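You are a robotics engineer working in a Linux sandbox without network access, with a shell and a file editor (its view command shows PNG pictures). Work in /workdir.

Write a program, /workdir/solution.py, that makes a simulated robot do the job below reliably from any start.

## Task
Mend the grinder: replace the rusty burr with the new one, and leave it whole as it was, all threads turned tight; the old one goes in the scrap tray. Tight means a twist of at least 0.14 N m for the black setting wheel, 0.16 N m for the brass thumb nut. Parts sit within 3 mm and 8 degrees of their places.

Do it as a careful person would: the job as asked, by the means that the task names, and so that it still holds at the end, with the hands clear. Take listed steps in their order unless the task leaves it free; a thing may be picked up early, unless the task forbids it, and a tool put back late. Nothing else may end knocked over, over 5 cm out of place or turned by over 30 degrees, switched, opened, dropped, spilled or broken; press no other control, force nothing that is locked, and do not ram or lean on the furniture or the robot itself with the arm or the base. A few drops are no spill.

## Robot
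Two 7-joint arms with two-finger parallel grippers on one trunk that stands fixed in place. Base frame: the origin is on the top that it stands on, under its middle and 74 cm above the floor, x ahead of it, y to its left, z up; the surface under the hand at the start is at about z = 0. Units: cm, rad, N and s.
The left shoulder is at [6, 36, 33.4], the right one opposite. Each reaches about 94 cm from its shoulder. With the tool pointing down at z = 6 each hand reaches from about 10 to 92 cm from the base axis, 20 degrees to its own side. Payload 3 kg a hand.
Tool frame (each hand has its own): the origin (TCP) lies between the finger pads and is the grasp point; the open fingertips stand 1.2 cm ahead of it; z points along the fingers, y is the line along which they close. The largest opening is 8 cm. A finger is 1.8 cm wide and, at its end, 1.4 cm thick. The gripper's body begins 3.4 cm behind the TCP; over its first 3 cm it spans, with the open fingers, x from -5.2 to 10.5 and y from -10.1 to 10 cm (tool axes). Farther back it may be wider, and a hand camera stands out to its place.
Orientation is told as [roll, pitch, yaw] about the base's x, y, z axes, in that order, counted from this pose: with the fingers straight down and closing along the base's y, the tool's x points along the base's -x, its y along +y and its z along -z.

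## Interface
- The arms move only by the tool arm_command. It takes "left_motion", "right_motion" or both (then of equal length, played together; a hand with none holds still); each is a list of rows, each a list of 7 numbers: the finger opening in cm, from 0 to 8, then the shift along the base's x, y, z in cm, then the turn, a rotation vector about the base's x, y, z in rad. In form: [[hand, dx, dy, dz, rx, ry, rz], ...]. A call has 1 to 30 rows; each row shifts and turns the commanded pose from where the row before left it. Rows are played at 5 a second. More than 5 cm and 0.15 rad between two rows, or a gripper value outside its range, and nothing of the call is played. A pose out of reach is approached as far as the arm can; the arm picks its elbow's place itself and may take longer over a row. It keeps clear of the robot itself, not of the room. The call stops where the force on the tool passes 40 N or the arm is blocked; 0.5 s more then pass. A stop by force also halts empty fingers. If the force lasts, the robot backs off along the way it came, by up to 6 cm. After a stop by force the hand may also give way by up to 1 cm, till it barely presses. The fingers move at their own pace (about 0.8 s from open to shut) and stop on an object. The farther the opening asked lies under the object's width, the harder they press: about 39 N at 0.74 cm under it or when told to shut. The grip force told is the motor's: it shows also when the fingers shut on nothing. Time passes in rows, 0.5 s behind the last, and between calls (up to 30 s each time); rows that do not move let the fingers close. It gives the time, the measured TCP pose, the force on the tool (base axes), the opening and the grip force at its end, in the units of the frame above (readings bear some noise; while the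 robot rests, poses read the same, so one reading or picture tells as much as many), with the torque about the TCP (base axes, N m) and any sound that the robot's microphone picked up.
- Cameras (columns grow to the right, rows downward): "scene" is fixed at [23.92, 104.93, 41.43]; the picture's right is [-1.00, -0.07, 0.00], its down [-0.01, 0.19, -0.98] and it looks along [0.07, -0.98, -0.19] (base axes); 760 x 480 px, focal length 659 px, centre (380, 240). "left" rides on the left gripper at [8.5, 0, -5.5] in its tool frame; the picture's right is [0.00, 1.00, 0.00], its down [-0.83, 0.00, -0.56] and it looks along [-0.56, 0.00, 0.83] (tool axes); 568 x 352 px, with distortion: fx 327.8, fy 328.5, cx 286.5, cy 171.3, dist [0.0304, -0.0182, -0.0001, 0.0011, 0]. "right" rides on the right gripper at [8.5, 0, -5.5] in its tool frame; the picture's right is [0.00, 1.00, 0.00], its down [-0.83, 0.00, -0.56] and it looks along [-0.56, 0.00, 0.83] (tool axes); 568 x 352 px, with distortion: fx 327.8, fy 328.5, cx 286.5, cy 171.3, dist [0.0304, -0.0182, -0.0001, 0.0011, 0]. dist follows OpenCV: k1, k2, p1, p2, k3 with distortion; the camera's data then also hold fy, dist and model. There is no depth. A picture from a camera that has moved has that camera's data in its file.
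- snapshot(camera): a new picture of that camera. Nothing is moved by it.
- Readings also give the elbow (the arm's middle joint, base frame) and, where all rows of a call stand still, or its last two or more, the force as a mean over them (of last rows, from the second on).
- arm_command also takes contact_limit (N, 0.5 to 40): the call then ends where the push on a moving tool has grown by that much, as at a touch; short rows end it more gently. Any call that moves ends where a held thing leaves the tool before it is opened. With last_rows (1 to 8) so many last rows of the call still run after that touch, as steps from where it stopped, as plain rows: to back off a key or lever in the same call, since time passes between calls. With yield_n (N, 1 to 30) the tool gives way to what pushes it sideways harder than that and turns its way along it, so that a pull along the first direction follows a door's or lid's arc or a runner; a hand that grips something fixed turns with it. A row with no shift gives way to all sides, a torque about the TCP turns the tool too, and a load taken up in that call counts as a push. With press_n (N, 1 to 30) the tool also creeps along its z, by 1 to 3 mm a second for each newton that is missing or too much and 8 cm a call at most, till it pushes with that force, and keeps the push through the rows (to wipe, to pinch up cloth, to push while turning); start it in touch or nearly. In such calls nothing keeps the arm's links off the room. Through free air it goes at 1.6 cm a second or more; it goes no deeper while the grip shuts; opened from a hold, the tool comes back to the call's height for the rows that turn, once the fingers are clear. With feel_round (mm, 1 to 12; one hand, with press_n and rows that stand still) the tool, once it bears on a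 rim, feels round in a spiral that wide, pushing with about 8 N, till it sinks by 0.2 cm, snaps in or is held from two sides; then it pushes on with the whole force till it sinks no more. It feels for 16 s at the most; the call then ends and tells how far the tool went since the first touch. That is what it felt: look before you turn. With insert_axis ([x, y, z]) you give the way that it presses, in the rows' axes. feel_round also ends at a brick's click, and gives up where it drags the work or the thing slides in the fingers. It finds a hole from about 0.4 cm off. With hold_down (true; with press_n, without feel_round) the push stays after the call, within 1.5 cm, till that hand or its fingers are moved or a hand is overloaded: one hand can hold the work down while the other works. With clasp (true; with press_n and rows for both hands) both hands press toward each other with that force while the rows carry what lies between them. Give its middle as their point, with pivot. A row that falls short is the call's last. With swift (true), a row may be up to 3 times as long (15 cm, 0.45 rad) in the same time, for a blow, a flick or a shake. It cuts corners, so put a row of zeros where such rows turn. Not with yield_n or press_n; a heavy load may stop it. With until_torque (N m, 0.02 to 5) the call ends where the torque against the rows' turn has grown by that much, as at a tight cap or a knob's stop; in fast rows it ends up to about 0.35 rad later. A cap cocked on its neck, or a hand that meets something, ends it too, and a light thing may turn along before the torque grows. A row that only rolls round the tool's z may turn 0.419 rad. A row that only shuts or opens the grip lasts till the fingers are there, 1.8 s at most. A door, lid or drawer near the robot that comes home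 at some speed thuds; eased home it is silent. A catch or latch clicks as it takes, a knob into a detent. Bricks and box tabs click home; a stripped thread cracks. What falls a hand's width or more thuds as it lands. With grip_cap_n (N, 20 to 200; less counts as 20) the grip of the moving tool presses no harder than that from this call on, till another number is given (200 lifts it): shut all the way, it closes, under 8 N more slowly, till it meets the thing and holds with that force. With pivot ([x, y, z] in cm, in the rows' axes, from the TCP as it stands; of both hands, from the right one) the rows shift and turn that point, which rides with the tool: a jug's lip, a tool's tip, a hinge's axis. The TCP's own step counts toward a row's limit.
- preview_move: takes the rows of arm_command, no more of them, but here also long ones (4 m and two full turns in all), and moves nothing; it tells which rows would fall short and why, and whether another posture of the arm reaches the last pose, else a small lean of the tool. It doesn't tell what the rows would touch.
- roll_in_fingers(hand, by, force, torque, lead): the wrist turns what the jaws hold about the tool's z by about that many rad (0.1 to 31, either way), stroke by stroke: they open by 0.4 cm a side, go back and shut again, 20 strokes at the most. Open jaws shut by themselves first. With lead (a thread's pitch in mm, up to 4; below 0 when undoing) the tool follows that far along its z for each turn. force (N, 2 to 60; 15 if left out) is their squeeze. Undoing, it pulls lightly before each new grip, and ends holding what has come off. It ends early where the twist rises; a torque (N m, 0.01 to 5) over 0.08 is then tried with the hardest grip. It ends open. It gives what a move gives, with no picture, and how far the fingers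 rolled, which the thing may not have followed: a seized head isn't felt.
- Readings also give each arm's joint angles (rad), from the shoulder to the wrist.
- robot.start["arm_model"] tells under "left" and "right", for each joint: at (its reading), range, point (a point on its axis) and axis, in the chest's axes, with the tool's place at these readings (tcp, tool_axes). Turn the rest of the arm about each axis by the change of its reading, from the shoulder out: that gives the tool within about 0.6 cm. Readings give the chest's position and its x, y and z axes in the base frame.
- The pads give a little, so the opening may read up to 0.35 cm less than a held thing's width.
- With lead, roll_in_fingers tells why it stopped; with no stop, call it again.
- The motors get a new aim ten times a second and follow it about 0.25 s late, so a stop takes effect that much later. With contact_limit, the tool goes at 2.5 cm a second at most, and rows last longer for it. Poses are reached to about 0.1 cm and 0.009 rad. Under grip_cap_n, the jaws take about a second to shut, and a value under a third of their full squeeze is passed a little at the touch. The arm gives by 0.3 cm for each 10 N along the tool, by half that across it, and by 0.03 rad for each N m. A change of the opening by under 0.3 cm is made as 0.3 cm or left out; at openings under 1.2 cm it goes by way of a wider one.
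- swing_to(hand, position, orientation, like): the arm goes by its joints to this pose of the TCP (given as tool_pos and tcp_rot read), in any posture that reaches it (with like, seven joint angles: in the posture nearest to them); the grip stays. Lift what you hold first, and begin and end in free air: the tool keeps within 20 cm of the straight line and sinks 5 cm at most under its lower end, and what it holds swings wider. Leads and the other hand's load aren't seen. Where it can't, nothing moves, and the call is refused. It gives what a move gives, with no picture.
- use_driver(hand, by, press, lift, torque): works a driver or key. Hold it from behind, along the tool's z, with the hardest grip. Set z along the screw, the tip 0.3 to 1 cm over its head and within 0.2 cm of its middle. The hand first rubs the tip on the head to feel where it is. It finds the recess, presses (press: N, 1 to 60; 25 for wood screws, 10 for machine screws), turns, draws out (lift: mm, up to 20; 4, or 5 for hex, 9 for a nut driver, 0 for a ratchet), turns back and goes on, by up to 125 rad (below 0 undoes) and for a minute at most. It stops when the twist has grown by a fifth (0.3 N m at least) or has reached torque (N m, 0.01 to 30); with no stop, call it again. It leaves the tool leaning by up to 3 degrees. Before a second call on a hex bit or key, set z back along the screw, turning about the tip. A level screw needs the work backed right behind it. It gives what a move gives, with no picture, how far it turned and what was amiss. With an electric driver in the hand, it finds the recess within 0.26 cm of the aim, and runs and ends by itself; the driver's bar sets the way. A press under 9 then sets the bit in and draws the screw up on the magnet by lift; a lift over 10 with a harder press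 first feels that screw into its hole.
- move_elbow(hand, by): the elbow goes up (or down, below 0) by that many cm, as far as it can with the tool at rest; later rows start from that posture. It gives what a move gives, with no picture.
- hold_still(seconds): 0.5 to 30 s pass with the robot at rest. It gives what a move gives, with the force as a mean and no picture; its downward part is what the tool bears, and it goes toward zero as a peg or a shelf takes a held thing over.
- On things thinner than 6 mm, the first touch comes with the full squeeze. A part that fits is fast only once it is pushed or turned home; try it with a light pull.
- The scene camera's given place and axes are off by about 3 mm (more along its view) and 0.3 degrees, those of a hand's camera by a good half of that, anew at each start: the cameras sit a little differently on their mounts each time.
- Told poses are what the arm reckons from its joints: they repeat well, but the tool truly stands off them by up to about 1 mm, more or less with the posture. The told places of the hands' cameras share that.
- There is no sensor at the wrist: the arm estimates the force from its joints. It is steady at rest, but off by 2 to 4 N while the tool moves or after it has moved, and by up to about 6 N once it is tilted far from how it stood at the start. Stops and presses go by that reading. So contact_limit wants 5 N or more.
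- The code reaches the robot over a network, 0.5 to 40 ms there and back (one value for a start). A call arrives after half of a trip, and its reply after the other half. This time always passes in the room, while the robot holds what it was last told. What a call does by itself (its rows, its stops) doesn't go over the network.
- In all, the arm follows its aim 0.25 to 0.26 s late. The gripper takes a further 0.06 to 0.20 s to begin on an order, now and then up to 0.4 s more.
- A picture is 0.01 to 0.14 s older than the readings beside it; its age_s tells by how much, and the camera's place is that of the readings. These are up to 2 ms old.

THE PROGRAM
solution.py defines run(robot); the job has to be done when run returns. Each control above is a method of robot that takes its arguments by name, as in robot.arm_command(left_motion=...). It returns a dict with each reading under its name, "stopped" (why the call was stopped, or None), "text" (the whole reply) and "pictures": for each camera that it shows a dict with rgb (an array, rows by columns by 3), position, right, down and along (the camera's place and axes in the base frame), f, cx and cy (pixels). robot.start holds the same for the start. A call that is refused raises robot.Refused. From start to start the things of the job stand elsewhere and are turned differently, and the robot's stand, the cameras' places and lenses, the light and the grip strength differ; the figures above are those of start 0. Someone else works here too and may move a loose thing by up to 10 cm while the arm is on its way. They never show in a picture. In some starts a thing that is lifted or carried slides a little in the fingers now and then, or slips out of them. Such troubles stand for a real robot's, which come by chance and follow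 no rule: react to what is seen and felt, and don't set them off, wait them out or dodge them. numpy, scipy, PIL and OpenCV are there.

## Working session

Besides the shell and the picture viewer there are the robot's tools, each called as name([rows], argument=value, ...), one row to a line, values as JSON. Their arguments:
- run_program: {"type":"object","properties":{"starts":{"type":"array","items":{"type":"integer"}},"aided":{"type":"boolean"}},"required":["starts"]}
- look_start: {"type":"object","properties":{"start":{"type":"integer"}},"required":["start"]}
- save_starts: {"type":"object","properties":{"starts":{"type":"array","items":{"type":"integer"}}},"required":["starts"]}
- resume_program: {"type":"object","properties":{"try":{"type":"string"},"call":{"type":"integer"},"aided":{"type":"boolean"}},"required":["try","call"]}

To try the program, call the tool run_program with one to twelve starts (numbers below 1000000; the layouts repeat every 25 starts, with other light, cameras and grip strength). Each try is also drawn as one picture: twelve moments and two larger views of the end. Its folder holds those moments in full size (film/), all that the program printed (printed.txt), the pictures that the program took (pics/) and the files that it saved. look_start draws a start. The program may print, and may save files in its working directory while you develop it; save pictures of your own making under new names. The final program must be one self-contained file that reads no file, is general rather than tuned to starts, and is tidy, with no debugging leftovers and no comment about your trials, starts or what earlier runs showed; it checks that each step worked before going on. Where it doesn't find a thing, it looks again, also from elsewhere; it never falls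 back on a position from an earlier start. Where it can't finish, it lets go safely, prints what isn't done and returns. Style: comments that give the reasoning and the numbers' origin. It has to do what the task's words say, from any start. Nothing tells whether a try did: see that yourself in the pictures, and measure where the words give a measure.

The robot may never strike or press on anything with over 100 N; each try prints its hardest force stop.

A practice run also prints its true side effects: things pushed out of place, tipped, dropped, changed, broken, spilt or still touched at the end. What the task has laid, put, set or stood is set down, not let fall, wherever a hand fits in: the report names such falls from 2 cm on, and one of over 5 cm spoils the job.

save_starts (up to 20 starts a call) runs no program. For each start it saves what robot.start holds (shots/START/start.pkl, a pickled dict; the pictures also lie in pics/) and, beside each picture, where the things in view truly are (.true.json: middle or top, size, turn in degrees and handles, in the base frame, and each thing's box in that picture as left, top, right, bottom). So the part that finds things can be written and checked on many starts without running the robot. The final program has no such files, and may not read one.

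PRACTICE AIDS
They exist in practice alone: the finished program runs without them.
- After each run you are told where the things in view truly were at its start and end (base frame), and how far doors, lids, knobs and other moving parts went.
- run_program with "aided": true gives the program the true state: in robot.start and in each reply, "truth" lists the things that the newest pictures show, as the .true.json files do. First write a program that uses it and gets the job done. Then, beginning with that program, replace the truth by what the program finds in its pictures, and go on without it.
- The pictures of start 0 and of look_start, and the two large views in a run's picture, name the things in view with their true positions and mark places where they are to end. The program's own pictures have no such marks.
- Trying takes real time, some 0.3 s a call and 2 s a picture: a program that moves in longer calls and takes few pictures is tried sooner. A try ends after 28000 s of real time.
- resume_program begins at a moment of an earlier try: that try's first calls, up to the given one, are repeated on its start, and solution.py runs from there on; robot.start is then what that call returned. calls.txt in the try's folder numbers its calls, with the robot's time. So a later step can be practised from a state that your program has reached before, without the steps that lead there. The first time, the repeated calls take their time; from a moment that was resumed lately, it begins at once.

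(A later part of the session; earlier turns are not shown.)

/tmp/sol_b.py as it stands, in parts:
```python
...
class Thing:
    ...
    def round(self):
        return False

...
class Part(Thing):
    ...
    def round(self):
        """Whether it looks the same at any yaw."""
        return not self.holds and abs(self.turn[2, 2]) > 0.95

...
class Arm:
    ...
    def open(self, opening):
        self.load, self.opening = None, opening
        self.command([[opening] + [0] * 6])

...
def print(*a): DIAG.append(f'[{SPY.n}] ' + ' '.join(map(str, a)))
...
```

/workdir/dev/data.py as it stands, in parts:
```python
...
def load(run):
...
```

run_program(starts=[55,59,52,60,40,44,46,49,43,32,45,54], aided=true)

```text
start 55: the program ran to its end; ended at 672 s after 490 calls; force stops 0; side effects: none; picture: runs/028_start55/film.png
truly, at the start (base frame, cm): grinder body middle [11.9, 15.6, 8.3], turned -116.0 degrees; new burr middle [31.6, 32.9, 1.9], turned 3.0 degrees; brass hopper middle [11.9, 15.6, 10.0], turned -116.0 degrees; crank middle [10.4, 12.3, 16.3], turned -116.0 degrees; black setting wheel middle [11.9, 15.6, 13.7], turned -116.0 degrees; brass thumb nut middle [11.9, 15.6, 16.4], turned -116.0 degrees; rusty burr middle [11.9, 15.6, 9.0], turned -116.0 degrees; scrap top [31.9, -22.7, 0.4], turned -89.0 degrees; spice grinder leaflet middle [55.0, 3.0, 13.3], turned -89.0 degrees; coffee maker brew button middle [76.0, 12.5, 37.2], slid to -0.0 (shut 0.0, open 0.3); coffee maker water tank middle [79.0, 5.2, 27.7], turned 180.0 degrees; capsule coffee maker middle [79.0, 15.0, 28.5], turned 180.0 degrees; coffee maker lid middle [79.0, 22.1, 39.9], turned to -0.0 degrees (shut 0.0, open 85.0); mild coffee capsule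 middle [75.6, 40.4, 18.8], turned 179.0 degrees; mild coffee capsule middle [75.7, 44.2, 18.8], turned 179.0 degrees; capsule coffee maker cord middle [84.3, -6.0, 18.9]
truly, at the end (base frame, cm): grinder body middle [11.9, 15.6, 8.3], turned -116.0 degrees; new burr middle [11.9, 15.6, 9.0], turned 48.0 degrees; brass hopper middle [11.9, 15.7, 10.0], turned -116.0 degrees; crank middle [10.3, 12.4, 16.3], turned -117.0 degrees; black setting wheel middle [11.9, 15.6, 13.7], turned 15.0 degrees; brass thumb nut middle [11.9, 15.6, 16.4], turned -78.0 degrees; rusty burr middle [31.5, -22.5, 1.7], turned -133.0 degrees; scrap top [31.9, -22.7, 0.4], turned -89.0 degrees; spares board middle [29.4, 32.7, 0.5], turned -125.0 degrees; spice grinder leaflet middle [55.0, 3.0, 13.3], turned -89.0 degrees
truly, parts that move: coffee maker brew button slides from 0 (shut) to 3 (open) mm: -0 at the start, -0 to -0 on the way, -0 at the end; coffee maker lid turns from 0 (shut) to 85 (open) degrees: -0 at the start, -0 to -0 on the way, -0 at the end
DONE cpu 69

start 59: the program ran to its end; ended at 626 s after 480 calls; force stops 0; side effects: none; picture: runs/028_start59/film.png
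truly, at the start (base frame, cm): grinder body middle [21.8, -8.7, 8.3], turned -82.0 degrees; new burr middle [10.1, 11.2, 1.9], turned -115.0 degrees; brass hopper middle [21.8, -8.7, 10.0], turned -82.0 degrees; crank middle [22.4, -12.3, 16.3], turned -82.0 degrees; black setting wheel middle [21.8, -8.7, 13.7], turned -82.0 degrees; brass thumb nut middle [21.8, -8.7, 16.4], turned -82.0 degrees; scrap top [53.4, -28.4, 0.4], turned -55.0 degrees; spice grinder leaflet middle [51.4, 4.5, 13.3], turned -47.0 degrees; coffee maker brew button middle [59.0, 27.2, 37.2], slid to -0.0 (shut 0.0, open 0.3); coffee maker water tank middle [66.3, 24.2, 27.7], turned -135.0 degrees; capsule coffee maker middle [59.4, 31.1, 28.5], turned -135.0 degrees; capsule coffee maker socket switch middle [81.7, 17.8, 30.9], turned to 9.0 degrees (shut -9.0, open 9.0); coffee maker lid middle [54.4, 36.2, 39.9], turned to -0.0 degrees (shut 0.0, open 85.0); capsule coffee maker cord middle [78.0, 20.0, 18.9]; capsule coffee maker plug middle [83.0, 20.2, 27.5], turned -135.0 degrees
truly, at the end (base frame, cm): grinder body middle [21.8, -8.7, 8.3], turned -82.0 degrees; new burr middle [21.8, -8.7, 9.0], turned -112.0 degrees; brass hopper middle [21.8, -8.6, 10.0], turned -82.0 degrees; crank middle [22.3, -12.3, 16.3], turned -83.0 degrees; black setting wheel middle [21.8, -8.7, 13.7], turned 72.0 degrees; brass thumb nut middle [21.8, -8.7, 16.4], turned 7.0 degrees; rusty burr middle [53.6, -28.5, 1.7], turned -173.0 degrees; scrap top [53.4, -28.4, 0.4], turned -55.0 degrees; spice grinder leaflet middle [51.4, 4.5, 13.3], turned -47.0 degrees; spares board middle [11.9, 12.8, 0.5], turned -28.0 degrees; scrap tray middle [53.4, -28.4, 1.1], turned -55.0 degrees
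truly, parts that move: coffee maker brew button slides from 0 (shut) to 3 (open) mm: -0 at the start, -0 to -0 on the way, -0 at the end; capsule coffee maker socket switch turns from -9 (shut) to 9 (open) degrees: 9 at the start, 9 to 9 on the way, 9 at the end; coffee maker lid turns from 0 (shut) to 85 (open) degrees: -0 at the start, -0 to -0 on the way, -0 at the end
DONE cpu 46

start 52: the program ran to its end; ended at 672 s after 491 calls; force stops 1, the hardest at 40 N; side effects: none; picture: runs/028_start52/film.png
truly, at the start (base frame, cm): grinder body middle [29.0, -6.2, 8.3], turned -48.0 degrees; new burr middle [14.1, 4.2, 1.9], turned 8.0 degrees; brass hopper middle [29.0, -6.2, 10.0], turned -48.0 degrees; crank middle [31.4, -8.9, 16.3], turned -48.0 degrees; black setting wheel middle [29.0, -6.2, 13.7], turned -48.0 degrees; brass thumb nut middle [29.0, -6.2, 16.4], turned -48.0 degrees; scrap top [53.0, -26.3, 0.4], turned -16.0 degrees; capsule coffee maker socket switch middle [81.7, 17.8, 30.9], turned to 9.0 degrees (shut -9.0, open 9.0); coffee maker water tank middle [66.3, 24.2, 27.7], turned -135.0 degrees; coffee maker brew button middle [59.0, 27.2, 37.2], slid to -0.0 (shut 0.0, open 0.3); capsule coffee maker plug middle [83.0, 20.2, 27.5], turned -135.0 degrees; capsule coffee maker cord middle [78.0, 20.0, 18.9]; capsule coffee maker middle [59.4, 31.1, 28.5], turned -135.0 degrees; spice grinder leaflet middle [54.1, 2.2, 13.3], turned -50.0 degrees; coffee maker lid middle [54.4, 36.2, 39.9], turned to -0.0 degrees (shut 0.0, open 85.0); frother jug middle [74.2, 40.2, 26.0], turned 45.0 degrees
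truly, at the end (base frame, cm): grinder body middle [28.9, -6.2, 8.3], turned -48.0 degrees; new burr middle [29.0, -6.2, 9.0], turned 113.0 degrees; brass hopper middle [28.9, -6.3, 10.0], turned -48.0 degrees; crank middle [31.2, -9.1, 16.3], turned -52.0 degrees; black setting wheel middle [28.9, -6.2, 13.7], turned -23.0 degrees; brass thumb nut middle [28.9, -6.2, 16.4], turned -57.0 degrees; rusty burr middle [53.3, -26.0, 1.7], turned -45.0 degrees; scrap top [53.0, -26.3, 0.4], turned -16.0 degrees; spice grinder leaflet middle [54.1, 2.2, 13.3], turned -50.0 degrees; spares board middle [13.7, 7.6, 0.5], turned -46.0 degrees; coffee maker brew button middle [59.0, 27.2, 37.2], slid to -0.0 (shut 0.0, open 0.3); scrap tray middle [53.0, -26.3, 1.1], turned -16.0 degrees; capsule coffee maker middle [59.4, 31.1, 28.5], turned -135.0 degrees
truly, parts that move: capsule coffee maker socket switch turns from -9 (shut) to 9 (open) degrees: 9 at the start, 9 to 9 on the way, 9 at the end; coffee maker brew button slides from 0 (shut) to 3 (open) mm: -0 at the start, -0 to -0 on the way, -0 at the end; coffee maker lid turns from 0 (shut) to 85 (open) degrees: -0 at the start, -0 to -0 on the way, -0 at the end
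DONE cpu 60

start 60: the program ran to its end; ended at 297 s after 205 calls; force stops 0; side effects: none; picture: runs/028_start60/film.png
truly, at the start (base frame, cm): grinder body middle [22.4, 20.1, 8.3], turned -57.0 degrees; new burr middle [41.5, 36.8, 1.9], turned 155.0 degrees; brass hopper middle [22.4, 20.1, 10.0], turned -57.0 degrees; crank middle [24.4, 17.0, 16.3], turned -57.0 degrees; black setting wheel middle [22.4, 20.1, 13.7], turned -57.0 degrees; brass thumb nut middle [22.4, 20.1, 16.4], turned -57.0 degrees; scrap top [37.7, -19.0, 0.4], turned -94.0 degrees; mild coffee capsule middle [80.6, 45.4, 18.8], turned 179.0 degrees; mild coffee capsule middle [80.7, 49.2, 18.8], turned 179.0 degrees; coffee maker lid middle [84.0, 27.1, 39.9], turned to -0.0 degrees (shut 0.0, open 85.0); coffee maker brew button middle [81.0, 17.5, 37.2], slid to -0.0 (shut 0.0, open 0.3); dark coffee capsule middle [84.5, 45.5, 18.8], turned 180.0 degrees; capsule tray middle [84.0, 47.0, 18.3], turned 180.0 degrees; dark coffee capsule middle [84.5, 49.2, 18.8], turned 179.0 degrees; spice grinder leaflet middle [59.2, 15.2, 13.3], turned -99.0 degrees; coffee maker water tank middle [84.0, 10.2, 27.7], turned 180.0 degrees
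truly, at the end (base frame, cm): grinder body middle [22.4, 20.1, 8.3], turned -57.0 degrees; new burr middle [41.5, 36.8, 1.9], turned 155.0 degrees; brass hopper middle [16.0, 11.0, 2.9], turned -55.0 degrees; crank middle [23.6, -1.5, 1.9], turned -45.0 degrees; black setting wheel middle [38.9, 13.1, 0.6], turned -27.0 degrees; brass thumb nut middle [32.0, 4.0, 0.9], turned -20.0 degrees; rusty burr middle [22.4, 20.1, 9.0], turned -57.0 degrees; scrap top [37.7, -19.0, 0.4], turned -94.0 degrees; spares board middle [38.7, 35.0, 0.5], turned -98.0 degrees; scrap tray middle [37.7, -19.0, 1.1], turned -94.0 degrees; spice grinder leaflet middle [59.2, 15.2, 13.3], turned -99.0 degrees
truly, parts that move: coffee maker lid turns from 0 (shut) to 85 (open) degrees: -0 at the start, -0 to -0 on the way, -0 at the end; coffee maker brew button slides from 0 (shut) to 3 (open) mm: -0 at the start, -0 to -0 on the way, -0 at the end
STOPPED take off the hopper: the hopper sticks on the shaft

start 40: the program ran to its end; ended at 656 s after 383 calls; force stops 0; side effects: none; picture: runs/028_start40/film.png
truly, at the start (base frame, cm): grinder body middle [23.3, -18.3, 8.3], turned -50.0 degrees; new burr middle [12.4, 1.8, 1.9], turned -148.0 degrees; brass hopper middle [23.3, -18.3, 10.0], turned -50.0 degrees; crank middle [25.7, -21.1, 16.3], turned -50.0 degrees; black setting wheel middle [23.3, -18.3, 13.7], turned -50.0 degrees; brass thumb nut middle [23.3, -18.3, 16.4], turned -50.0 degrees; scrap top [53.5, -34.2, 0.4], turned -47.0 degrees; coffee maker brew button middle [59.0, 20.2, 37.2], slid to -0.0 (shut 0.0, open 0.3); coffee maker water tank middle [66.3, 17.1, 27.7], turned -135.0 degrees; coffee maker power button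 middle [63.3, 24.4, 37.2], slid to -0.0 (shut 0.0, open 0.3); coffee maker lid middle [54.3, 29.1, 39.9], turned to -0.0 degrees (shut 0.0, open 85.0); capsule coffee maker middle [59.4, 24.0, 28.5], turned -135.0 degrees; spice grinder leaflet middle [48.3, 1.8, 13.3], turned -41.0 degrees; capsule coffee maker plug middle [83.0, 13.1, 27.5], turned -135.0 degrees; capsule coffee maker cord middle [78.0, 12.9, 18.9]
truly, at the end (base frame, cm): grinder body middle [23.3, -18.3, 8.3], turned -50.0 degrees; new burr middle [12.4, 1.8, 1.9], turned -148.0 degrees; brass hopper middle [23.3, -18.3, 10.0], turned -50.0 degrees; crank middle [25.7, -21.2, 16.1], turned -50.0 degrees; black setting wheel middle [23.3, -18.3, 13.7], turned -50.0 degrees; brass thumb nut middle [40.3, -19.4, 0.9], turned 153.0 degrees; scrap top [53.5, -34.2, 0.4], turned -47.0 degrees; spice grinder leaflet middle [48.4, 1.7, 13.3], turned -41.0 degrees; scrap tray middle [53.5, -34.2, 1.1], turned -47.0 degrees; spares board middle [15.1, 3.2, 0.5], turned -33.0 degrees
truly, parts that move: coffee maker brew button slides from 0 (shut) to 3 (open) mm: -0 at the start, -0 to -0 on the way, -0 at the end; coffee maker power button slides from 0 (shut) to 3 (open) mm: -0 at the start, -0 to -0 on the way, -0 at the end; coffee maker lid turns from 0 (shut) to 85 (open) degrees: -0 at the start, -0 to -0 on the way, -0 at the end
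DONE cpu 254

start 44: the program ran to its end; ended at 622 s after 450 calls; force stops 0; side effects: none; picture: runs/028_start44/film.png
truly, at the start (base frame, cm): grinder body middle [20.4, 20.7, 8.3], turned -87.0 degrees; new burr middle [38.3, 40.1, 1.9], turned -75.0 degrees; brass hopper middle [20.4, 20.7, 10.0], turned -87.0 degrees; crank middle [20.6, 17.1, 16.3], turned -87.0 degrees; black setting wheel middle [20.4, 20.7, 13.7], turned -87.0 degrees; brass thumb nut middle [20.4, 20.7, 16.4], turned -87.0 degrees; scrap top [38.8, -17.0, 0.4], turned -94.0 degrees; coffee maker brew button middle [81.0, 17.5, 37.2], slid to -0.0 (shut 0.0, open 0.3); spares board middle [38.3, 40.1, 0.5], turned -75.0 degrees; coffee maker water tank middle [84.0, 10.2, 27.7], turned 180.0 degrees; spice grinder leaflet middle [59.9, 15.5, 13.3], turned -97.0 degrees; coffee maker lid middle [84.0, 27.1, 39.9], turned to -0.0 degrees (shut 0.0, open 85.0); capsule coffee maker middle [84.0, 20.0, 28.5], turned 180.0 degrees
truly, at the end (base frame, cm): grinder body middle [20.4, 20.7, 8.3], turned -87.0 degrees; new burr middle [38.3, 40.1, 1.9], turned -75.0 degrees; brass hopper middle [20.4, 20.7, 10.0], turned -87.0 degrees; crank middle [20.6, 17.0, 16.1], turned -87.0 degrees; black setting wheel middle [20.4, 20.7, 13.7], turned -87.0 degrees; brass thumb nut middle [26.1, 2.4, 0.9], turned 153.0 degrees; rusty burr middle [20.4, 20.7, 9.0], turned -87.0 degrees; scrap top [34.2, -18.9, 0.4], turned -106.0 degrees
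truly, parts that move: coffee maker brew button slides from 0 (shut) to 3 (open) mm: -0 at the start, -0 to -0 on the way, -0 at the end; coffee maker lid turns from 0 (shut) to 85 (open) degrees: -0 at the start, -0 to -0 on the way, -0 at the end
STOPPED flip the new burr: the right arm cannot swing round

start 46: the program ran to its end; ended at 1645 s after 1341 calls; force stops 0; side effects: sg wheel was dropped, not set down; picture: runs/028_start46/film.png
truly, at the start (base frame, cm): grinder body middle [22.7, -6.9, 8.3], turned -65.0 degrees; new burr middle [15.3, 7.6, 1.9], turned 125.0 degrees; brass hopper middle [22.7, -6.9, 10.0], turned -65.0 degrees; crank middle [24.3, -10.3, 16.3], turned -65.0 degrees; black setting wheel middle [22.7, -6.9, 13.7], turned -65.0 degrees; brass thumb nut middle [22.7, -6.9, 16.4], turned -65.0 degrees; rusty burr middle [22.7, -6.9, 9.0], turned -65.0 degrees; scrap top [52.9, -26.4, 0.4], turned -42.0 degrees; coffee maker water tank middle [66.3, 24.2, 27.7], turned -135.0 degrees; spice grinder leaflet middle [51.3, 5.2, 13.3], turned -42.0 degrees; capsule coffee maker middle [59.4, 31.1, 28.5], turned -135.0 degrees; capsule coffee maker plug middle [83.0, 20.2, 27.5], turned -135.0 degrees; capsule coffee maker cord middle [78.0, 20.0, 18.9]
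truly, at the end (base frame, cm): grinder body middle [22.7, -6.9, 8.3], turned -65.0 degrees; new burr middle [15.3, 7.6, 1.9], turned 125.0 degrees; brass hopper middle [22.7, -6.9, 10.0], turned -66.0 degrees; crank middle [26.8, -20.2, 1.9], turned 150.0 degrees; black setting wheel middle [39.0, -17.0, 0.6], turned 18.0 degrees; brass thumb nut middle [41.0, -9.0, 0.9], turned 68.0 degrees; rusty burr middle [22.7, -6.9, 9.0], turned -65.0 degrees; scrap top [52.9, -26.4, 0.4], turned -42.0 degrees; scrap tray middle [52.9, -26.4, 1.1], turned -42.0 degrees; spice grinder leaflet middle [51.3, 5.2, 13.3], turned -42.0 degrees; spares board middle [16.1, 10.4, 0.5], turned -43.0 degrees
STOPPED put on the setting wheel: the setting wheel did not get there in 12 tries

start 49: the program ran to its end; ended at 103 s after 81 calls; force stops 1, the hardest at 40 N; side effects: none; picture: runs/028_start49/film.png
truly, at the start (base frame, cm): grinder body middle [18.9, -23.8, 8.3], turned -47.0 degrees; new burr middle [17.3, 6.5, 1.9], turned 90.0 degrees; brass hopper middle [18.9, -23.8, 10.0], turned -47.0 degrees; crank middle [21.4, -26.4, 16.3], turned -47.0 degrees; black setting wheel middle [18.9, -23.8, 13.7], turned -47.0 degrees; brass thumb nut middle [18.9, -23.8, 16.4], turned -47.0 degrees; scrap top [51.6, -32.7, 0.4], turned -44.0 degrees; coffee maker brew button middle [59.0, 20.1, 37.2], slid to -0.0 (shut 0.0, open 0.3); coffee maker water tank middle [66.3, 17.1, 27.7], turned -135.0 degrees; spice grinder leaflet middle [55.2, -7.1, 13.3], turned -51.0 degrees; capsule coffee maker middle [59.4, 24.0, 28.5], turned -135.0 degrees; coffee maker lid middle [54.3, 29.1, 39.9], turned to -0.0 degrees (shut 0.0, open 85.0); capsule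 coffee maker cord middle [78.0, 12.9, 18.9]; capsule coffee maker plug middle [83.0, 13.1, 27.5], turned -135.0 degrees; frother jug middle [74.2, 33.2, 26.0], turned 45.0 degrees
truly, at the end (base frame, cm): grinder body middle [18.9, -23.8, 8.3], turned -47.0 degrees; new burr middle [26.0, -8.0, 1.3], turned -165.0 degrees; brass hopper middle [18.9, -23.8, 10.0], turned -47.0 degrees; crank middle [21.4, -26.4, 16.3], turned -47.0 degrees; black setting wheel middle [18.9, -23.8, 13.7], turned -47.0 degrees; brass thumb nut middle [18.9, -23.8, 16.4], turned -47.0 degrees; spares board middle [15.2, 5.1, 0.5], turned -28.0 degrees; spice grinder leaflet middle [55.2, -7.1, 13.3], turned -51.0 degrees; scrap tray middle [51.6, -32.7, 1.1], turned -44.0 degrees
truly, parts that move: coffee maker brew button slides from 0 (shut) to 3 (open) mm: -0 at the start, -0 to -0 on the way, -0 at the end; coffee maker lid turns from 0 (shut) to 85 (open) degrees: -0 at the start, -0 to -0 on the way, -0 at the end
STOPPED flip the new burr: the new burr needs a fresh look

start 43: the program ran to its end; ended at 751 s after 443 calls; force stops 0; side effects: none; picture: runs/028_start43/film.png
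truly, at the start (base frame, cm): grinder body middle [24.3, -12.7, 8.3], turned -65.0 degrees; new burr middle [15.5, 4.0, 1.9], turned -68.0 degrees; brass hopper middle [24.3, -12.7, 10.0], turned -65.0 degrees; crank middle [25.9, -16.0, 16.3], turned -65.0 degrees; black setting wheel middle [24.3, -12.7, 13.7], turned -65.0 degrees; brass thumb nut middle [24.3, -12.7, 16.4], turned -65.0 degrees; scrap top [52.0, -33.2, 0.4], turned -49.0 degrees; coffee maker brew button middle [59.0, 20.1, 37.2], slid to -0.0 (shut 0.0, open 0.3); spice grinder leaflet middle [51.1, -0.7, 13.3], turned -50.0 degrees; coffee maker water tank middle [66.3, 17.1, 27.7], turned -135.0 degrees; capsule coffee maker middle [59.4, 24.0, 28.5], turned -135.0 degrees; coffee maker lid middle [54.3, 29.1, 39.9], turned to -0.0 degrees (shut 0.0, open 85.0); capsule coffee maker socket switch middle [81.7, 10.7, 30.9], turned to 9.0 degrees (shut -9.0, open 9.0); capsule coffee maker cord middle [78.0, 12.9, 18.9]; capsule coffee maker plug middle [83.0, 13.1, 27.5], turned -135.0 degrees
truly, at the end (base frame, cm): grinder body middle [24.3, -12.7, 8.3], turned -65.0 degrees; new burr middle [15.5, 4.0, 1.9], turned -68.0 degrees; brass hopper middle [10.4, -16.8, 2.9], turned 162.0 degrees; crank middle [27.4, -26.4, 1.9], turned 135.0 degrees; spares board middle [15.5, 4.0, 0.5], turned -68.0 degrees; spice grinder leaflet middle [51.1, -0.7, 13.3], turned -50.0 degrees
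truly, parts that move: coffee maker brew button slides from 0 (shut) to 3 (open) mm: -0 at the start, -0 to -0 on the way, -0 at the end; coffee maker lid turns from 0 (shut) to 85 (open) degrees: -0 at the start, -0 to -0 on the way, -0 at the end; capsule coffee maker socket switch turns from -9 (shut) to 9 (open) degrees: 9 at the start, 9 to 9 on the way, 9 at the end
DONE cpu 248

start 32: the program ran to its end; ended at 437 s after 270 calls; force stops 0; side effects: none; picture: runs/028_start32/film.png
truly, at the start (base frame, cm): grinder body middle [17.4, 15.7, 8.3], turned -103.0 degrees; new burr middle [28.5, 29.0, 1.9], turned -52.0 degrees; brass hopper middle [17.4, 15.7, 10.0], turned -103.0 degrees; crank middle [16.6, 12.1, 16.3], turned -103.0 degrees; black setting wheel middle [17.4, 15.7, 13.7], turned -103.0 degrees; brass thumb nut middle [17.4, 15.7, 16.4], turned -103.0 degrees; rusty burr middle [17.4, 15.7, 9.0], turned -103.0 degrees; scrap top [32.0, -19.0, 0.4], turned -90.0 degrees; coffee maker water tank middle [79.0, 5.2, 27.7], turned 180.0 degrees; capsule coffee maker middle [79.0, 15.0, 28.5], turned 180.0 degrees; spice grinder leaflet middle [54.8, 8.1, 13.3], turned -87.0 degrees; coffee maker lid middle [79.0, 22.1, 39.9], turned to -0.0 degrees (shut 0.0, open 85.0); capsule coffee maker cord middle [84.3, -6.0, 18.9]; mild coffee capsule middle [75.6, 40.4, 18.8], turned 179.0 degrees; mild coffee capsule middle [75.7, 44.2, 18.8], turned 179.0 degrees
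truly, at the end (base frame, cm): grinder body middle [17.4, 15.7, 8.3], turned -103.0 degrees; new burr middle [28.5, 29.0, 1.9], turned -52.0 degrees; brass hopper middle [17.5, 15.7, 10.0], turned -103.0 degrees; crank middle [15.5, -7.5, 1.3], turned -120.0 degrees; black setting wheel middle [17.4, 15.7, 13.7], turned -103.0 degrees; brass thumb nut middle [31.0, 3.0, 0.9], turned -52.0 degrees; rusty burr middle [17.5, 15.7, 9.0], turned -103.0 degrees; scrap top [32.0, -19.0, 0.4], turned -90.0 degrees; scrap tray middle [32.0, -19.0, 1.1], turned -90.0 degrees
truly, parts that move: coffee maker lid turns from 0 (shut) to 85 (open) degrees: -0 at the start, -0 to -0 on the way, -0 at the end
STOPPED toss the crank: no hand can get at the crank

start 45: the program ran to its end; ended at 433 s after 343 calls; force stops 0; side effects: none; picture: runs/028_start45/film.png
truly, at the start (base frame, cm): grinder body middle [17.8, -16.2, 8.3], turned -85.0 degrees; new burr middle [9.2, 8.1, 1.9], turned 47.0 degrees; brass hopper middle [17.8, -16.2, 10.0], turned -85.0 degrees; crank middle [18.1, -19.8, 16.3], turned -85.0 degrees; black setting wheel middle [17.8, -16.2, 13.7], turned -85.0 degrees; brass thumb nut middle [17.8, -16.2, 16.4], turned -85.0 degrees; scrap top [52.3, -25.9, 0.4], turned -55.0 degrees; coffee maker brew button middle [59.0, 27.2, 37.2], slid to -0.0 (shut 0.0, open 0.3); spice grinder leaflet middle [51.8, 3.1, 13.3], turned -47.0 degrees; coffee maker water tank middle [66.3, 24.2, 27.7], turned -135.0 degrees; capsule coffee maker middle [59.4, 31.1, 28.5], turned -135.0 degrees; coffee maker lid middle [54.4, 36.2, 39.9], turned to -0.0 degrees (shut 0.0, open 85.0); capsule coffee maker socket switch middle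 [81.7, 17.8, 30.9], turned to 9.0 degrees (shut -9.0, open 9.0); scrap tray middle [52.3, -25.9, 1.1], turned -55.0 degrees; capsule coffee maker cord middle [78.0, 20.0, 18.9]; capsule coffee maker plug middle [83.0, 20.2, 27.5], turned -135.0 degrees
truly, at the end (base frame, cm): grinder body middle [17.8, -16.2, 8.3], turned -85.0 degrees; new burr middle [9.2, 8.1, 1.9], turned 47.0 degrees; brass hopper middle [17.7, -16.2, 10.0], turned -85.0 degrees; crank middle [26.8, -5.4, 1.9], turned -75.0 degrees; black setting wheel middle [17.8, -16.2, 13.7], turned 159.0 degrees; rusty burr middle [17.7, -16.2, 9.0], turned -85.0 degrees; scrap top [52.3, -25.9, 0.4], turned -55.0 degrees; spares board middle [12.6, 6.9, 0.5], turned -58.0 degrees; spice grinder leaflet middle [51.8, 3.1, 13.3], turned -47.0 degrees; scrap tray middle [52.3, -25.9, 1.1], turned -55.0 degrees
truly, parts that move: coffee maker brew button slides from 0 (shut) to 3 (open) mm: -0 at the start, -0 to -0 on the way, -0 at the end; coffee maker lid turns from 0 (shut) to 85 (open) degrees: -0 at the start, -0 to -0 on the way, -0 at the end; capsule coffee maker socket switch turns from -9 (shut) to 9 (open) degrees: 9 at the start, 9 to 9 on the way, 9 at the end
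DONE cpu 40

start 54: the program ran to its end; ended at 494 s after 295 calls; force stops 0; side effects: none; picture: runs/028_start54/film.png
truly, at the start (base frame, cm): grinder body middle [20.9, -10.7, 8.3], turned -76.0 degrees; new burr middle [16.6, 7.0, 1.9], turned -99.0 degrees; brass hopper middle [20.9, -10.7, 10.0], turned -76.0 degrees; crank middle [21.8, -14.2, 16.3], turned -76.0 degrees; black setting wheel middle [20.9, -10.7, 13.7], turned -76.0 degrees; brass thumb nut middle [20.9, -10.7, 16.4], turned -76.0 degrees; scrap top [52.5, -27.0, 0.4], turned -58.0 degrees; coffee maker brew button middle [59.0, 27.2, 37.2], slid to -0.0 (shut 0.0, open 0.3); spice grinder leaflet middle [53.5, 3.5, 13.3], turned -43.0 degrees; coffee maker water tank middle [66.3, 24.2, 27.7], turned -135.0 degrees; capsule coffee maker middle [59.4, 31.1, 28.5], turned -135.0 degrees; capsule coffee maker socket switch middle [81.7, 17.8, 30.9], turned to 9.0 degrees (shut -9.0, open 9.0); coffee maker lid middle [54.4, 36.2, 39.9], turned to -0.0 degrees (shut 0.0, open 85.0)
truly, at the end (base frame, cm): grinder body middle [20.9, -10.7, 8.3], turned -76.0 degrees; new burr middle [16.6, 7.0, 1.9], turned -99.0 degrees; brass hopper middle [20.9, -10.7, 10.0], turned -76.0 degrees; crank middle [21.8, -14.3, 16.1], turned -76.0 degrees; black setting wheel middle [20.9, -10.7, 13.7], turned -76.0 degrees; brass thumb nut middle [39.2, -13.1, 0.9], turned 102.0 degrees; scrap top [52.5, -27.0, 0.4], turned -58.0 degrees; spice grinder leaflet middle [53.5, 3.5, 13.3], turned -43.0 degrees; scrap tray middle [52.5, -27.0, 1.1], turned -58.0 degrees; spares board middle [13.7, 7.2, 0.5], turned -30.0 degrees
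truly, parts that move: coffee maker brew button slides from 0 (shut) to 3 (open) mm: -0 at the start, -0 to -0 on the way, -0 at the end; capsule coffee maker socket switch turns from -9 (shut) to 9 (open) degrees: 9 at the start, 9 to 9 on the way, 9 at the end; coffee maker lid turns from 0 (shut) to 85 (open) degrees: -0 at the start, -0 to -0 on the way, -0 at the end
DONE cpu 214
```

```bash
cd /workdir; cat /tmp/bg1.txt | cut -c1-150; for n in 52 60 40 44 49; do echo "== $n"; grep -v ' ok t=' runs/028_start$n/diag.txt | cut -c1-170 | head -32; done
```

```text
40 lllrll not whole [309] DONE cpu 242 t 354 calls 309 retries 2 []
44 rrrrrrr not whole [307] DONE cpu 205 t 316 calls 307 retries 2 []
43 llllllll not whole [383] DONE cpu 230 t 451 calls 383 retries 2 []
32 rrrrrr not whole [276] DONE cpu 169 t 314 calls 276 retries 2 []
== 52
   stop 182 take off the hopper stopped in row 10 (left hand): the force on the tool passed its limit at 40 N (the reading
[360] The setting wheel is tight, at 0.34 N m.
   stop 394 put on the crank stopped in row 2 (left hand): it sank and bears again, or is held from two sides; the comm
   low 404 see thumb nut 0.43
[481] The thumb nut is tight, at 0.43 N m.
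[491] DONE cpu 60
== 60
[205] STOPPED take off the hopper: the hopper sticks on the shaft
== 40
[116] flip: the thumb nut needs a fresh look
   recognise 130 thumb nut q 0.80 views 2 at [25.9 -6.1  1.2] tilt 90 yaw 135; true [26.1, -6.2, 1.3] 90 -135.0
[130] flip 0 thumb nut true tilt 90 believed 90
[152] flip: the thumb nut needs a fresh look
   recognise 168 thumb nut q 0.88 views 2 at [25.6 -5.9  0.6] tilt 180 yaw -179; true [25.6, -5.9, 0.9] 180 -109.0
[168] flip 1 thumb nut true tilt 180 believed 180
[178] Trying again: the fingers met something on their way to the thumb nut.
   recognise 193 thumb nut q 0.87 views 2 at [25.6 -5.9  0.6] tilt 180 yaw 180; true [25.6, -5.9, 0.9] 180 -109.0
[203] Trying again: the fingers met something on their way to the thumb nut.
   recognise 218 thumb nut q 0.87 views 2 at [25.6 -5.9  0.6] tilt 180 yaw -180; true [25.6, -5.9, 0.9] 180 -109.0
[241] Trying again: the thumb nut needs a fresh look.
   recognise 255 thumb nut q 0.85 views 2 at [19.3 16.8  1.2] tilt 90 yaw 75; true [19.2, 16.7, 1.3] 90 165.0
[293] Trying again: the thumb nut needs a fresh look.
   recognise 307 thumb nut q 0.85 views 2 at [ 40.  -19.3   1. ] tilt 0 yaw 7; true [40.3, -19.2, 0.9] 0 151.0
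[307] STANDS thumb nut true tilt 0
   recognise 353 thumb nut q 0.83 views 2 at [ 40.3 -19.3   1. ] tilt 0 yaw 4; true [40.3, -19.4, 0.9] 0 151.0
[353] tossed thumb nut true tilt 0 believed 0
[353] STANDS thumb nut true tilt 0
   recognise 383 thumb nut q 0.85 views 2 at [ 40.3 -19.4   1. ] tilt 0 yaw 1; true [40.3, -19.4, 0.9] 0 153.0
[383] tossed thumb nut true tilt 0 believed 0
[383] STANDS thumb nut true tilt 0
[383] DONE cpu 254
== 44
   preview 111 flip the thumb nut (row 1: joint 2, 5 at its end (1 is at the shoulder); short by 0.9 cm 
   preview 113 flip the thumb nut (row 1: joint 2, 5 at its end (1 is at the shoulder); short by 0.5 cm 
   preview 114 flip the thumb nut (row 3: joint 2, 5 at its end (1 is at the shoulder); short by 0.1 cm 
   preview 115 flip the thumb nut (row 3: joint 2, 5 at its end (1 is at the shoulder); short by 0.6 cm 
   preview 116 flip the thumb nut (row 5: joint 2, 5 at its end (1 is at the shoulder); short by 0.1 cm 
   preview 117 flip the thumb nut (row 3: joint 2, 5 at its end (1 is at the shoulder); short by 0.1 cm 
   preview 118 flip the thumb nut (row 4: joint 2, 5 at its end (1 is at the shoulder); short by 0.3 cm 
[131] flip: the thumb nut needs a fresh look
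   recognise 148 thumb nut q 0.79 views 2 at [24.4  2.6  1.2] tilt 90 yaw -134; true [24.5, 2.8, 1.3] 90 134.0
[148] flip 0 thumb nut true tilt 90 believed 90
   low 155 see thumb nut 0.06
[155] flip: the thumb nut is not where it was
   recognise 170 thumb nut q 0.84 views 2 at [29.7 -2.1  1.2] tilt 90 yaw -71; true [29.8, -1.8, 1.3] 90 19.0
[170] flip 1 thumb nut true tilt 90 believed 90
[193] flip: the thumb nut needs a fresh look
   recognise 207 thumb nut q 0.95 views 2 at [22.   1.2  0.6] tilt 180 yaw -179; true [21.3, 1.8, 2.2] 152 141.0
[207] flip 2 thumb nut true tilt 152 believed 180
[233] Trying again: the thumb nut needs a fresh look.
   recognise 247 thumb nut q 0.83 views 2 at [28.4 -0.1  1. ] tilt 0 yaw 2; true [28.4, 0.0, 0.9] 0 42.0
[247] STANDS thumb nut true tilt 0
   recognise 275 thumb nut q 0.75 views 2 at [30.5 -0.2  1.2] tilt 90 yaw 1; true [30.4, -0.1, 1.3] 90 91.0
[275] tossed thumb nut true tilt 90 believed 90
   low 282 see thumb nut 0.44
   call 300 toss the thumb nut the right forearm leant on something, up to 52 N 
   stop 300 toss the thumb nut stopped in row 2 (right hand): the arm was blocked (forearm on something outside); the com
   call 301 toss the thumb nut the right forearm leant on something, up to 10 N 
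   stop 301 toss the thumb nut stopped in row 6 (right hand): the arm was blocked; the commanded pose is now the measured
   call 302 toss the thumb nut the right forearm leant on something, up to 45 N 
   stop 302 toss the thumb nut stopped in row 5 (right hand): the arm was blocked (forearm on something outside); the com
   call 303 toss the thumb nut the right forearm leant on something, up to 6 N 
[303] Trying again: something is in the way of the thumb nut.
   call 311 toss the thumb nut the right forearm leant on something, up to 43 N 
== 49
   stop 47 flip the new burr stopped in row 1 (left hand): the force on the tool passed its limit at 40 N (the readings
   preview 49 flip the new burr (row 24: joint 2, 5 at its end (1 is at the shoulder); short by 1.9 cm
   preview 50 flip the new burr (row 24: joint 2, 5 at its end (1 is at the shoulder); short by 1.9 cm
   preview 51 flip the new burr (row 26: joint 2, 5 at its end (1 is at the shoulder); short by 1.9 cm
   preview 52 flip the new burr (row 23: joint 2, 5 at its end (1 is at the shoulder); short by 2.2 cm
   preview 53 flip the new burr (row 25: joint 2, 5 at its end (1 is at the shoulder); short by 2.2 cm
   preview 54 flip the new burr (row 24: joint 2, 5 at its end (1 is at the shoulder); short by 2.2 cm
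   preview 55 flip the new burr (row 24: joint 2, 5 at its end (1 is at the shoulder); short by 1.2 cm
   preview 56 flip the new burr (row 27: joint 2, 5 at its end (1 is at the shoulder); short by 2.2 cm
   preview 57 flip the new burr (row 11: joint 2, 5 at its end (1 is at the shoulder); short by 0.5 cm
   preview 58 flip the new burr (row 12: joint 2, 5 at its end (1 is at the shoulder); short by 0.5 cm
   preview 59 flip the new burr (row 10: joint 5 at its end (1 is at the shoulder); short by 0.4 cm an
   preview 60 flip the new burr (row 11: joint 5 at its end (1 is at the shoulder); short by 1.8 cm an
   preview 61 flip the new burr (row 10: joint 5 at its end (1 is at the shoulder); short by 0.8 cm an
   preview 62 flip the new burr (row 11: joint 5 at its end (1 is at the shoulder); short by 2.2 cm an
   call 65 flip the new burr the left forearm leant on something, up to 115 N 
   stop 65 flip the new burr stopped in row 13 (left hand): the arm was blocked (forearm on something outside); the com
[65] flip: the left arm met something on its way
[81] STOPPED flip the new burr: the new burr needs a fresh look
```

```bash
cd /workdir; for n in 46 43 32 45 54; do echo "== $n"; grep -v ' ok t=' runs/028_start$n/diag.txt | cut -c1-150 | head -22; done
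```

```text
== 46
   call 177 toss the setting wheel heard thud
   recognise 193 setting wheel q 0.89 views 2 at [ 41.4 -16.3   0.6] tilt 0 yaw -1; true [41.5, -16.3, 0.6] 0 24.0
[193] tossed setting wheel true tilt 0 believed 0
[193] STANDS setting wheel true tilt 0
   call 211 toss the setting wheel heard thud
   recognise 226 setting wheel q 0.88 views 2 at [ 39.6 -21.    0.6] tilt 0 yaw -0; true [39.6, -21.0, 0.6] 0 -109.0
[226] tossed setting wheel true tilt 0 believed 0
[226] STANDS setting wheel true tilt 0
   call 244 toss the setting wheel heard thud
   recognise 259 setting wheel q 0.86 views 2 at [ 43.7 -22.2   0.6] tilt 0 yaw 5; true [36.5, -20.1, 16.7] 51 92.0
[259] tossed setting wheel true tilt 51 believed 0
[259] STANDS setting wheel true tilt 51
[406] Trying again: the setting wheel does not take its thread.
   low 430 see_load setting wheel 0.36
[430] Trying again: the setting wheel has slid in the fingers.
[583] Trying again: the setting wheel does not take its thread.
   low 607 see_load setting wheel 0.34
[607] Trying again: the setting wheel has slid in the fingers.
[765] Trying again: the setting wheel does not take its thread.
   low 789 see_load setting wheel 0.36
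[789] Trying again: the setting wheel has slid in the fingers.
[944] Trying again: the setting wheel does not take its thread.
== 43
[208] flip: the hopper needs a fresh look
   recognise 223 hopper q 0.84 views 2 at [30.   0.3  2.8] tilt 83 yaw 150; true [30.5, 0.1, 2.7] 83 64.0
[223] flip 0 hopper true tilt 83 believed 83
[247] flip: the hopper needs a fresh look
   recognise 259 hopper q 0.83 views 1 at [30.9 20.8  2.8] tilt 83 yaw -150; true [31.4, 21.1, 2.7] 83 124.0
[259] flip 1 hopper true tilt 83 believed 83
[282] flip: the hopper needs a fresh look
   recognise 294 hopper q 0.83 views 1 at [30.  20.2  2.7] tilt 83 yaw -149; true [30.5, 20.6, 2.6] 83 124.0
[294] flip 2 hopper true tilt 83 believed 83
[319] Trying again: the hopper needs a fresh look.
   recognise 334 hopper q 0.85 views 2 at [  9.2 -18.3   3.4] tilt 0 yaw -30; true [9.2, -18.2, 2.9] 0 -30.0
[334] STANDS hopper true tilt 0
   call 352 toss the hopper heard thud
   recognise 369 hopper q 0.87 views 2 at [ 12.9 -22.4   2.4] tilt 180 yaw -70; true [12.4, -11.7, 12.6] 6 20.0
[369] tossed hopper true tilt 6 believed 180
[392] Trying again: the hopper needs a fresh look.
   recognise 406 hopper q 0.83 views 2 at [ 34.7 -31.3   2.6] tilt 83 yaw 7; true [34.2, -31.3, 2.6] 83 -79.0
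[429] Trying again: the hopper needs a fresh look.
   recognise 443 hopper q 0.83 views 2 at [ 10.5 -16.9   3.4] tilt 0 yaw 162; true [10.4, -16.8, 2.9] 0 162.0
[443] STANDS hopper true tilt 0
[443] DONE cpu 248
== 32
   recognise 145 crank q 0.58 views 2 at [22.8 -4.8  1.5] tilt 105 yaw 49; true [22.1, -6.3, 1.1] 90 49.0
[145] tossed crank true tilt 90 believed 105
[167] Trying again: the crank needs a fresh look.
   recognise 183 crank q 0.85 views 2 at [20.4 -5.4  1.6] tilt 2 yaw -90; true [20.3, -4.1, 1.9] 2 -90.0
[183] STANDS crank true tilt 2
   call 201 toss the crank heard thud
   recognise 216 crank q 0.57 views 2 at [15.  -8.7  1.3] tilt 77 yaw -121; true [15.5, -7.5, 1.3] 77 -120.0
   recognise 224 crank q 0.57 views 2 at [15.  -8.8  1.4] tilt 77 yaw -120; true [15.5, -7.5, 1.3] 77 -120.0
   recognise 248 crank q 0.56 views 2 at [45.7 11.1  1.4] tilt 77 yaw 91; true [15.5, -7.5, 1.3] 77 -120.0
   recognise 266 crank q 0.65 views 8 at [-18.7   6.5   1.5] tilt 77 yaw 172; true [15.5, -7.5, 1.3] 77 -120.0
[266] tossed crank true tilt 77 believed 77
[270] STOPPED toss the crank: no hand can get at the crank
== 45
   recognise 195 setting wheel q 0.92 views 2 at [ 27.1 -28.2   0.6] tilt 0 yaw -3; true [27.1, -28.1, 0.6] 0 171.0
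[195] tossed setting wheel true tilt 0 believed 0
[195] STANDS setting wheel true tilt 0
   stop 209 toss the setting wheel stopped in row 2 (left hand): the held thing left the tool; the commanded pose is now the 
[209] toss: the setting wheel slipped out of the fingers
   recognise 223 setting wheel q 0.93 views 2 at [ 27.  -28.2   0.6] tilt 0 yaw -2; true [27.0, -28.1, 0.6] 0 166.0
[223] tossed setting wheel true tilt 0 believed 0
[223] STANDS setting wheel true tilt 0
   low 232 see setting wheel 0.09
[232] toss: the setting wheel is not where it was
   recognise 246 setting wheel q 0.94 views 2 at [ 29.8 -22.1   0.6] tilt 0 yaw 2; true [29.8, -22.1, 0.6] 0 163.0
[246] tossed setting wheel true tilt 0 believed 0
[246] STANDS setting wheel true tilt 0
[341] The setting wheel is tight, at 0.40 N m.
[343] DONE cpu 40
== 54
   recognise 121 thumb nut q 0.81 views 2 at [ 38.8 -15.6   1. ] tilt 0 yaw 1; true [38.8, -15.8, 0.9] 0 47.0
[121] tossed thumb nut true tilt 0 believed 0
[121] STANDS thumb nut true tilt 0
   call 139 toss the thumb nut heard thud
   recognise 154 thumb nut q 0.84 views 2 at [ 37.1 -12.6   1.2] tilt 90 yaw 120; true [37.2, -12.7, 1.3] 90 30.0
[154] tossed thumb nut true tilt 90 believed 90
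[176] Trying again: the thumb nut needs a fresh look.
   recognise 190 thumb nut q 0.82 views 2 at [ 39.3 -12.9   1. ] tilt 0 yaw -3; true [39.3, -13.0, 0.9] 0 21.0
[190] STANDS thumb nut true tilt 0
   call 209 toss the thumb nut heard thud
   recognise 224 thumb nut q 0.87 views 2 at [ 35.9 -16.8   0.6] tilt 180 yaw 178; true [39.3, -16.0, 14.9] 57 30.0
[224] tossed thumb nut true tilt 57 believed 180
[247] Trying again: the thumb nut needs a fresh look.
   recognise 261 thumb nut q 0.84 views 2 at [ 38.2 -12.4   1.2] tilt 90 yaw 120; true [38.3, -12.6, 1.3] 90 30.0
[281] Trying again: the thumb nut needs a fresh look.
   recognise 295 thumb nut q 0.82 views 2 at [ 39.2 -12.9   1. ] tilt 0 yaw 1; true [39.2, -13.1, 0.9] 0 102.0
[295] STANDS thumb nut true tilt 0
[295] DONE cpu 214
```

```bash
cd /workdir; cat > dev/tail.py <<'EOF'
"""python3 dev/tail.py run first last [part]: the calls of a run"""
import pickle,numpy as np,sys
np.set_printoptions(precision=2,suppress=True,linewidth=250)
L=pickle.load(open(f'/workdir/runs/{sys.argv[1]}/log.pkl','rb')); a,b=map(int,sys.argv[2:4]); key=sys.argv[4] if len(sys.argv)>4 else 'zzz'
for e in L:
    if a<=e['n']<=b and e['call']!='preview_move':
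        kw=e['kw']; side=kw.get('hand') or kw.get('camera') or ('left' if 'left_motion' in kw else 'right'); r=e['reply']; A=e['arms'][side]
        t=[t for t in r.get('truth',[]) if key in t['name']]
        s=f"{e['n']} {side[0]} {'/'.join(w[:9] for w in e['why'][-4:-1])} "
        if side+'_tool_pos' in r and e['call']!='snapshot': s+=f"{np.array(r[side+'_tool_pos'])} y{A['yaw']:.2f} l{A['lean']:.2f} w{r[side+'_width']} F{np.array(r[side+'_ft_force'])} "+(f"q{np.array(r[side+'_joint angles'])} e{np.round(r[side+'_elbow'])} " if len(sys.argv)>5 else '')
        if t: s+=f"T{t[0]['centre']} {t[0]['yaw']} {t[0]['tilt']} "
        print(s+(r.get('stopped') or '')[15:50])
EOF
python3 dev/tail.py 028_start60 188 205 hopper; python3 dev/tail.py 028_start52 172 186 hopper; python3 - <<'EOF'
import pickle,numpy as np
for n,a,b in ((60,185,200),(52,170,183),(52,480,492),(55,480,500)):
    for f in pickle.load(open(f'/workdir/runs/028_start{n}/fits.pkl','rb')):
        if a<=f[0]<=b: print(n,f[:3],round(f[3],2),np.round(f[4],2),np.round(f[5],2),round(np.degrees(np.arctan2(f[6][1,0],f[6][0,0])),1))
EOF
```

```text
188 r draw_off/move/play [22.4  20.01 15.05] y0.23 l0.00 w5.83 F[-0.6  0.2 -3.2] T[22.3, 20.0, 11.4] -57.0 1 2 (right hand): the force on the to
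189 r shift/move/play [22.44 20.01 14.87] y0.23 l0.00 w5.83 F[-1.5  1.1 -2.3] T[22.4, 20.0, 11.2] -57.0 1 
190 r draw_off/move/play [22.42 20.   15.06] y0.23 l0.00 w5.83 F[-1.7  0.3 -3.9] T[22.3, 20.0, 11.4] -57.0 1 2 (right hand): the force on the to
191 r shift/move/play [22.41 20.01 14.84] y0.23 l0.01 w5.83 F[-0.8 -0.5 -4.3] T[22.3, 20.0, 11.1] -57.0 1 
192 r draw_off/move/play [22.42 19.99 15.08] y0.23 l0.00 w5.83 F[-1.1  0.3 -4.7] T[22.3, 20.0, 11.4] -57.0 2 2 (right hand): the force on the to
193 r shift/move/play [22.38 20.02 14.83] y0.23 l0.00 w5.83 F[ 0.4  1.  -2.4] T[22.3, 20.0, 11.1] -57.0 2 
194 r draw_off/move/play [22.39 19.99 24.59] y0.23 l0.00 w5.83 F[ 0.6 -1.  -4.3] T[22.3, 20.0, 20.9] -57.0 2 
196 r travel_to/travel/play [16.05 11.   24.47] y0.26 l0.00 w5.83 F[-0.5  0.9 -2.5] T[16.0, 11.0, 20.8] -55.0 2 
197 r travel_to/travel/play [16.02 11.   11.53] y0.26 l0.00 w5.83 F[-0.2 -1.  -2. ] T[16.0, 11.0, 7.8] -55.0 2 
199 r set_down/move/play [16.02 11.04  8.1 ] y0.26 l0.00 w5.83 F[-0.1  0.7 -3.1] T[15.9, 11.0, 4.4] -55.0 2 
200 r set_down/move/play [16.02 10.98  6.66] y0.26 l0.00 w5.83 F[-0.5 -1.3 -2.2] T[16.0, 10.9, 3.0] -55.0 1 10 (right hand): the force on the t
201 r set_down/release/open [16.03 10.99  6.67] y0.26 l-0.00 w6.82 F[-0.5 -1.3  1.2] T[16.0, 11.0, 2.9] -55.0 0 
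202 r shift/move/play [15.98 11.05 12.7 ] y0.26 l-0.00 w6.82 F[ 0.7 -0.3  0.5] T[16.0, 11.0, 2.9] -55.0 0 
203 r stand_dow/set_down/see T[16.0, 11.0, 2.9] -55.0 0 
204 r let_go/withdraw/open [16.   11.06 12.68] y0.26 l-0.00 w7.84 F[-0.9 -0.9  1. ] T[16.0, 11.0, 2.9] -55.0 0 
205 r withdraw/move/play [16.   11.05 12.68] y0.26 l-0.00 w7.84 F[-0.9 -0.9  1. ] T[16.0, 11.0, 2.9] -55.0 0 
172 l settle/move/play [28.91 -6.26 13.65] y-3.63 l0.00 w7.74 F[ 2.1 -0.7 -1.8] T[28.9, -6.3, 10.0] -48.0 0 
173 l shift/move/play [28.83 -6.2  13.54] y-3.63 l0.00 w7.74 F[ 2.4 -1.2 -1.2] T[28.9, -6.3, 10.0] -48.0 0 
174 l shift/move/play [28.93 -6.24 13.64] y-3.63 l0.00 w7.74 F[ 2.4 -0.6 -0.8] T[28.9, -6.3, 10.0] -48.0 0 
175 l bring/take/grip [28.93 -6.25 13.64] y-3.63 l0.00 w5.83 F[ 2.2 -0.7 -0.5] T[28.9, -6.2, 10.0] -48.0 0 
176 l draw_off/move/play [28.97 -6.18 24.39] y-3.63 l0.00 w5.83 F[ 1.8 -1.9 -3.4] T[28.9, -6.2, 20.8] -48.0 0 
178 l travel_to/travel/play [ 36.02 -27.02  24.44] y-3.67 l-0.00 w5.83 F[ 2.3 -0.8 -4.8] T[36.0, -27.0, 20.8] -50.0 0 
179 l travel_to/travel/play [ 36.02 -27.07  11.55] y-3.67 l-0.00 w5.83 F[ 2.1 -0.1 -4.2] T[36.0, -27.0, 7.9] -50.0 0 
181 l set_down/move/play [ 35.99 -27.01   8.07] y-3.67 l-0.00 w5.83 F[ 2.1 -0.4 -5. ] T[36.0, -27.0, 4.5] -50.0 0 
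182 l set_down/move/play [ 36.02 -26.95   6.54] y-3.67 l-0.00 w5.83 F[ 1.6  0.5 -4.2] T[36.0, -26.9, 2.9] -50.0 0 10 (left hand): the force on the to
183 l set_down/release/open [ 36.03 -26.95   6.55] y-3.66 l-0.00 w6.84 F[ 2.   0.4 -0.7] T[36.0, -26.9, 2.9] -50.0 0 
184 l shift/move/play [ 35.97 -26.98  12.52] y-3.66 l-0.00 w6.84 F[ 0.8 -1.9  0.3] T[36.0, -26.9, 2.9] -50.0 0 
185 l bring/set_down/see T[36.0, -26.9, 2.9] -50.0 0 
186 l take/reach_for/open [ 35.98 -27.01  12.52] y-3.66 l-0.00 w5.02 F[ 0.5 -1.9  0.8] T[36.0, -26.9, 2.9] -50.0 0 
52 (171, 'see', 'grinder') 0.59 [28.93 -6.24  0.  ] [28.91 -6.23  0.  ] -48.2
52 (491, 'inspect', 'grinder') 0.61 [28.93 -6.21  0.  ] [28.89 -6.26  0.  ] -50.1
52 (491, 'inspect', 'hopper') 0.62 [28.89 -6.26  7.1 ] [28.89 -6.26  7.16] -48.7
52 (491, 'inspect', 'thumb nut') 0.51 [28.89 -6.26 15.6 ] [28.9  -6.26 15.61] -50.1
52 (491, 'inspect', 'crank') 0.62 [28.89 -6.26 14.3 ] [28.9  -6.25 14.22] -51.3
55 (490, 'inspect', 'grinder') 0.66 [11.75 15.53  0.  ] [11.72 15.56  0.  ] -116.1
55 (490, 'inspect', 'hopper') 0.64 [11.72 15.56  7.1 ] [11.72 15.57  7.16] -115.4
55 (490, 'inspect', 'thumb nut') 0.54 [11.72 15.56 15.6 ] [11.72 15.55 15.59] -116.1
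55 (490, 'inspect', 'crank') 0.66 [11.72 15.56 14.3 ] [11.72 15.56 14.27] -116.3
```

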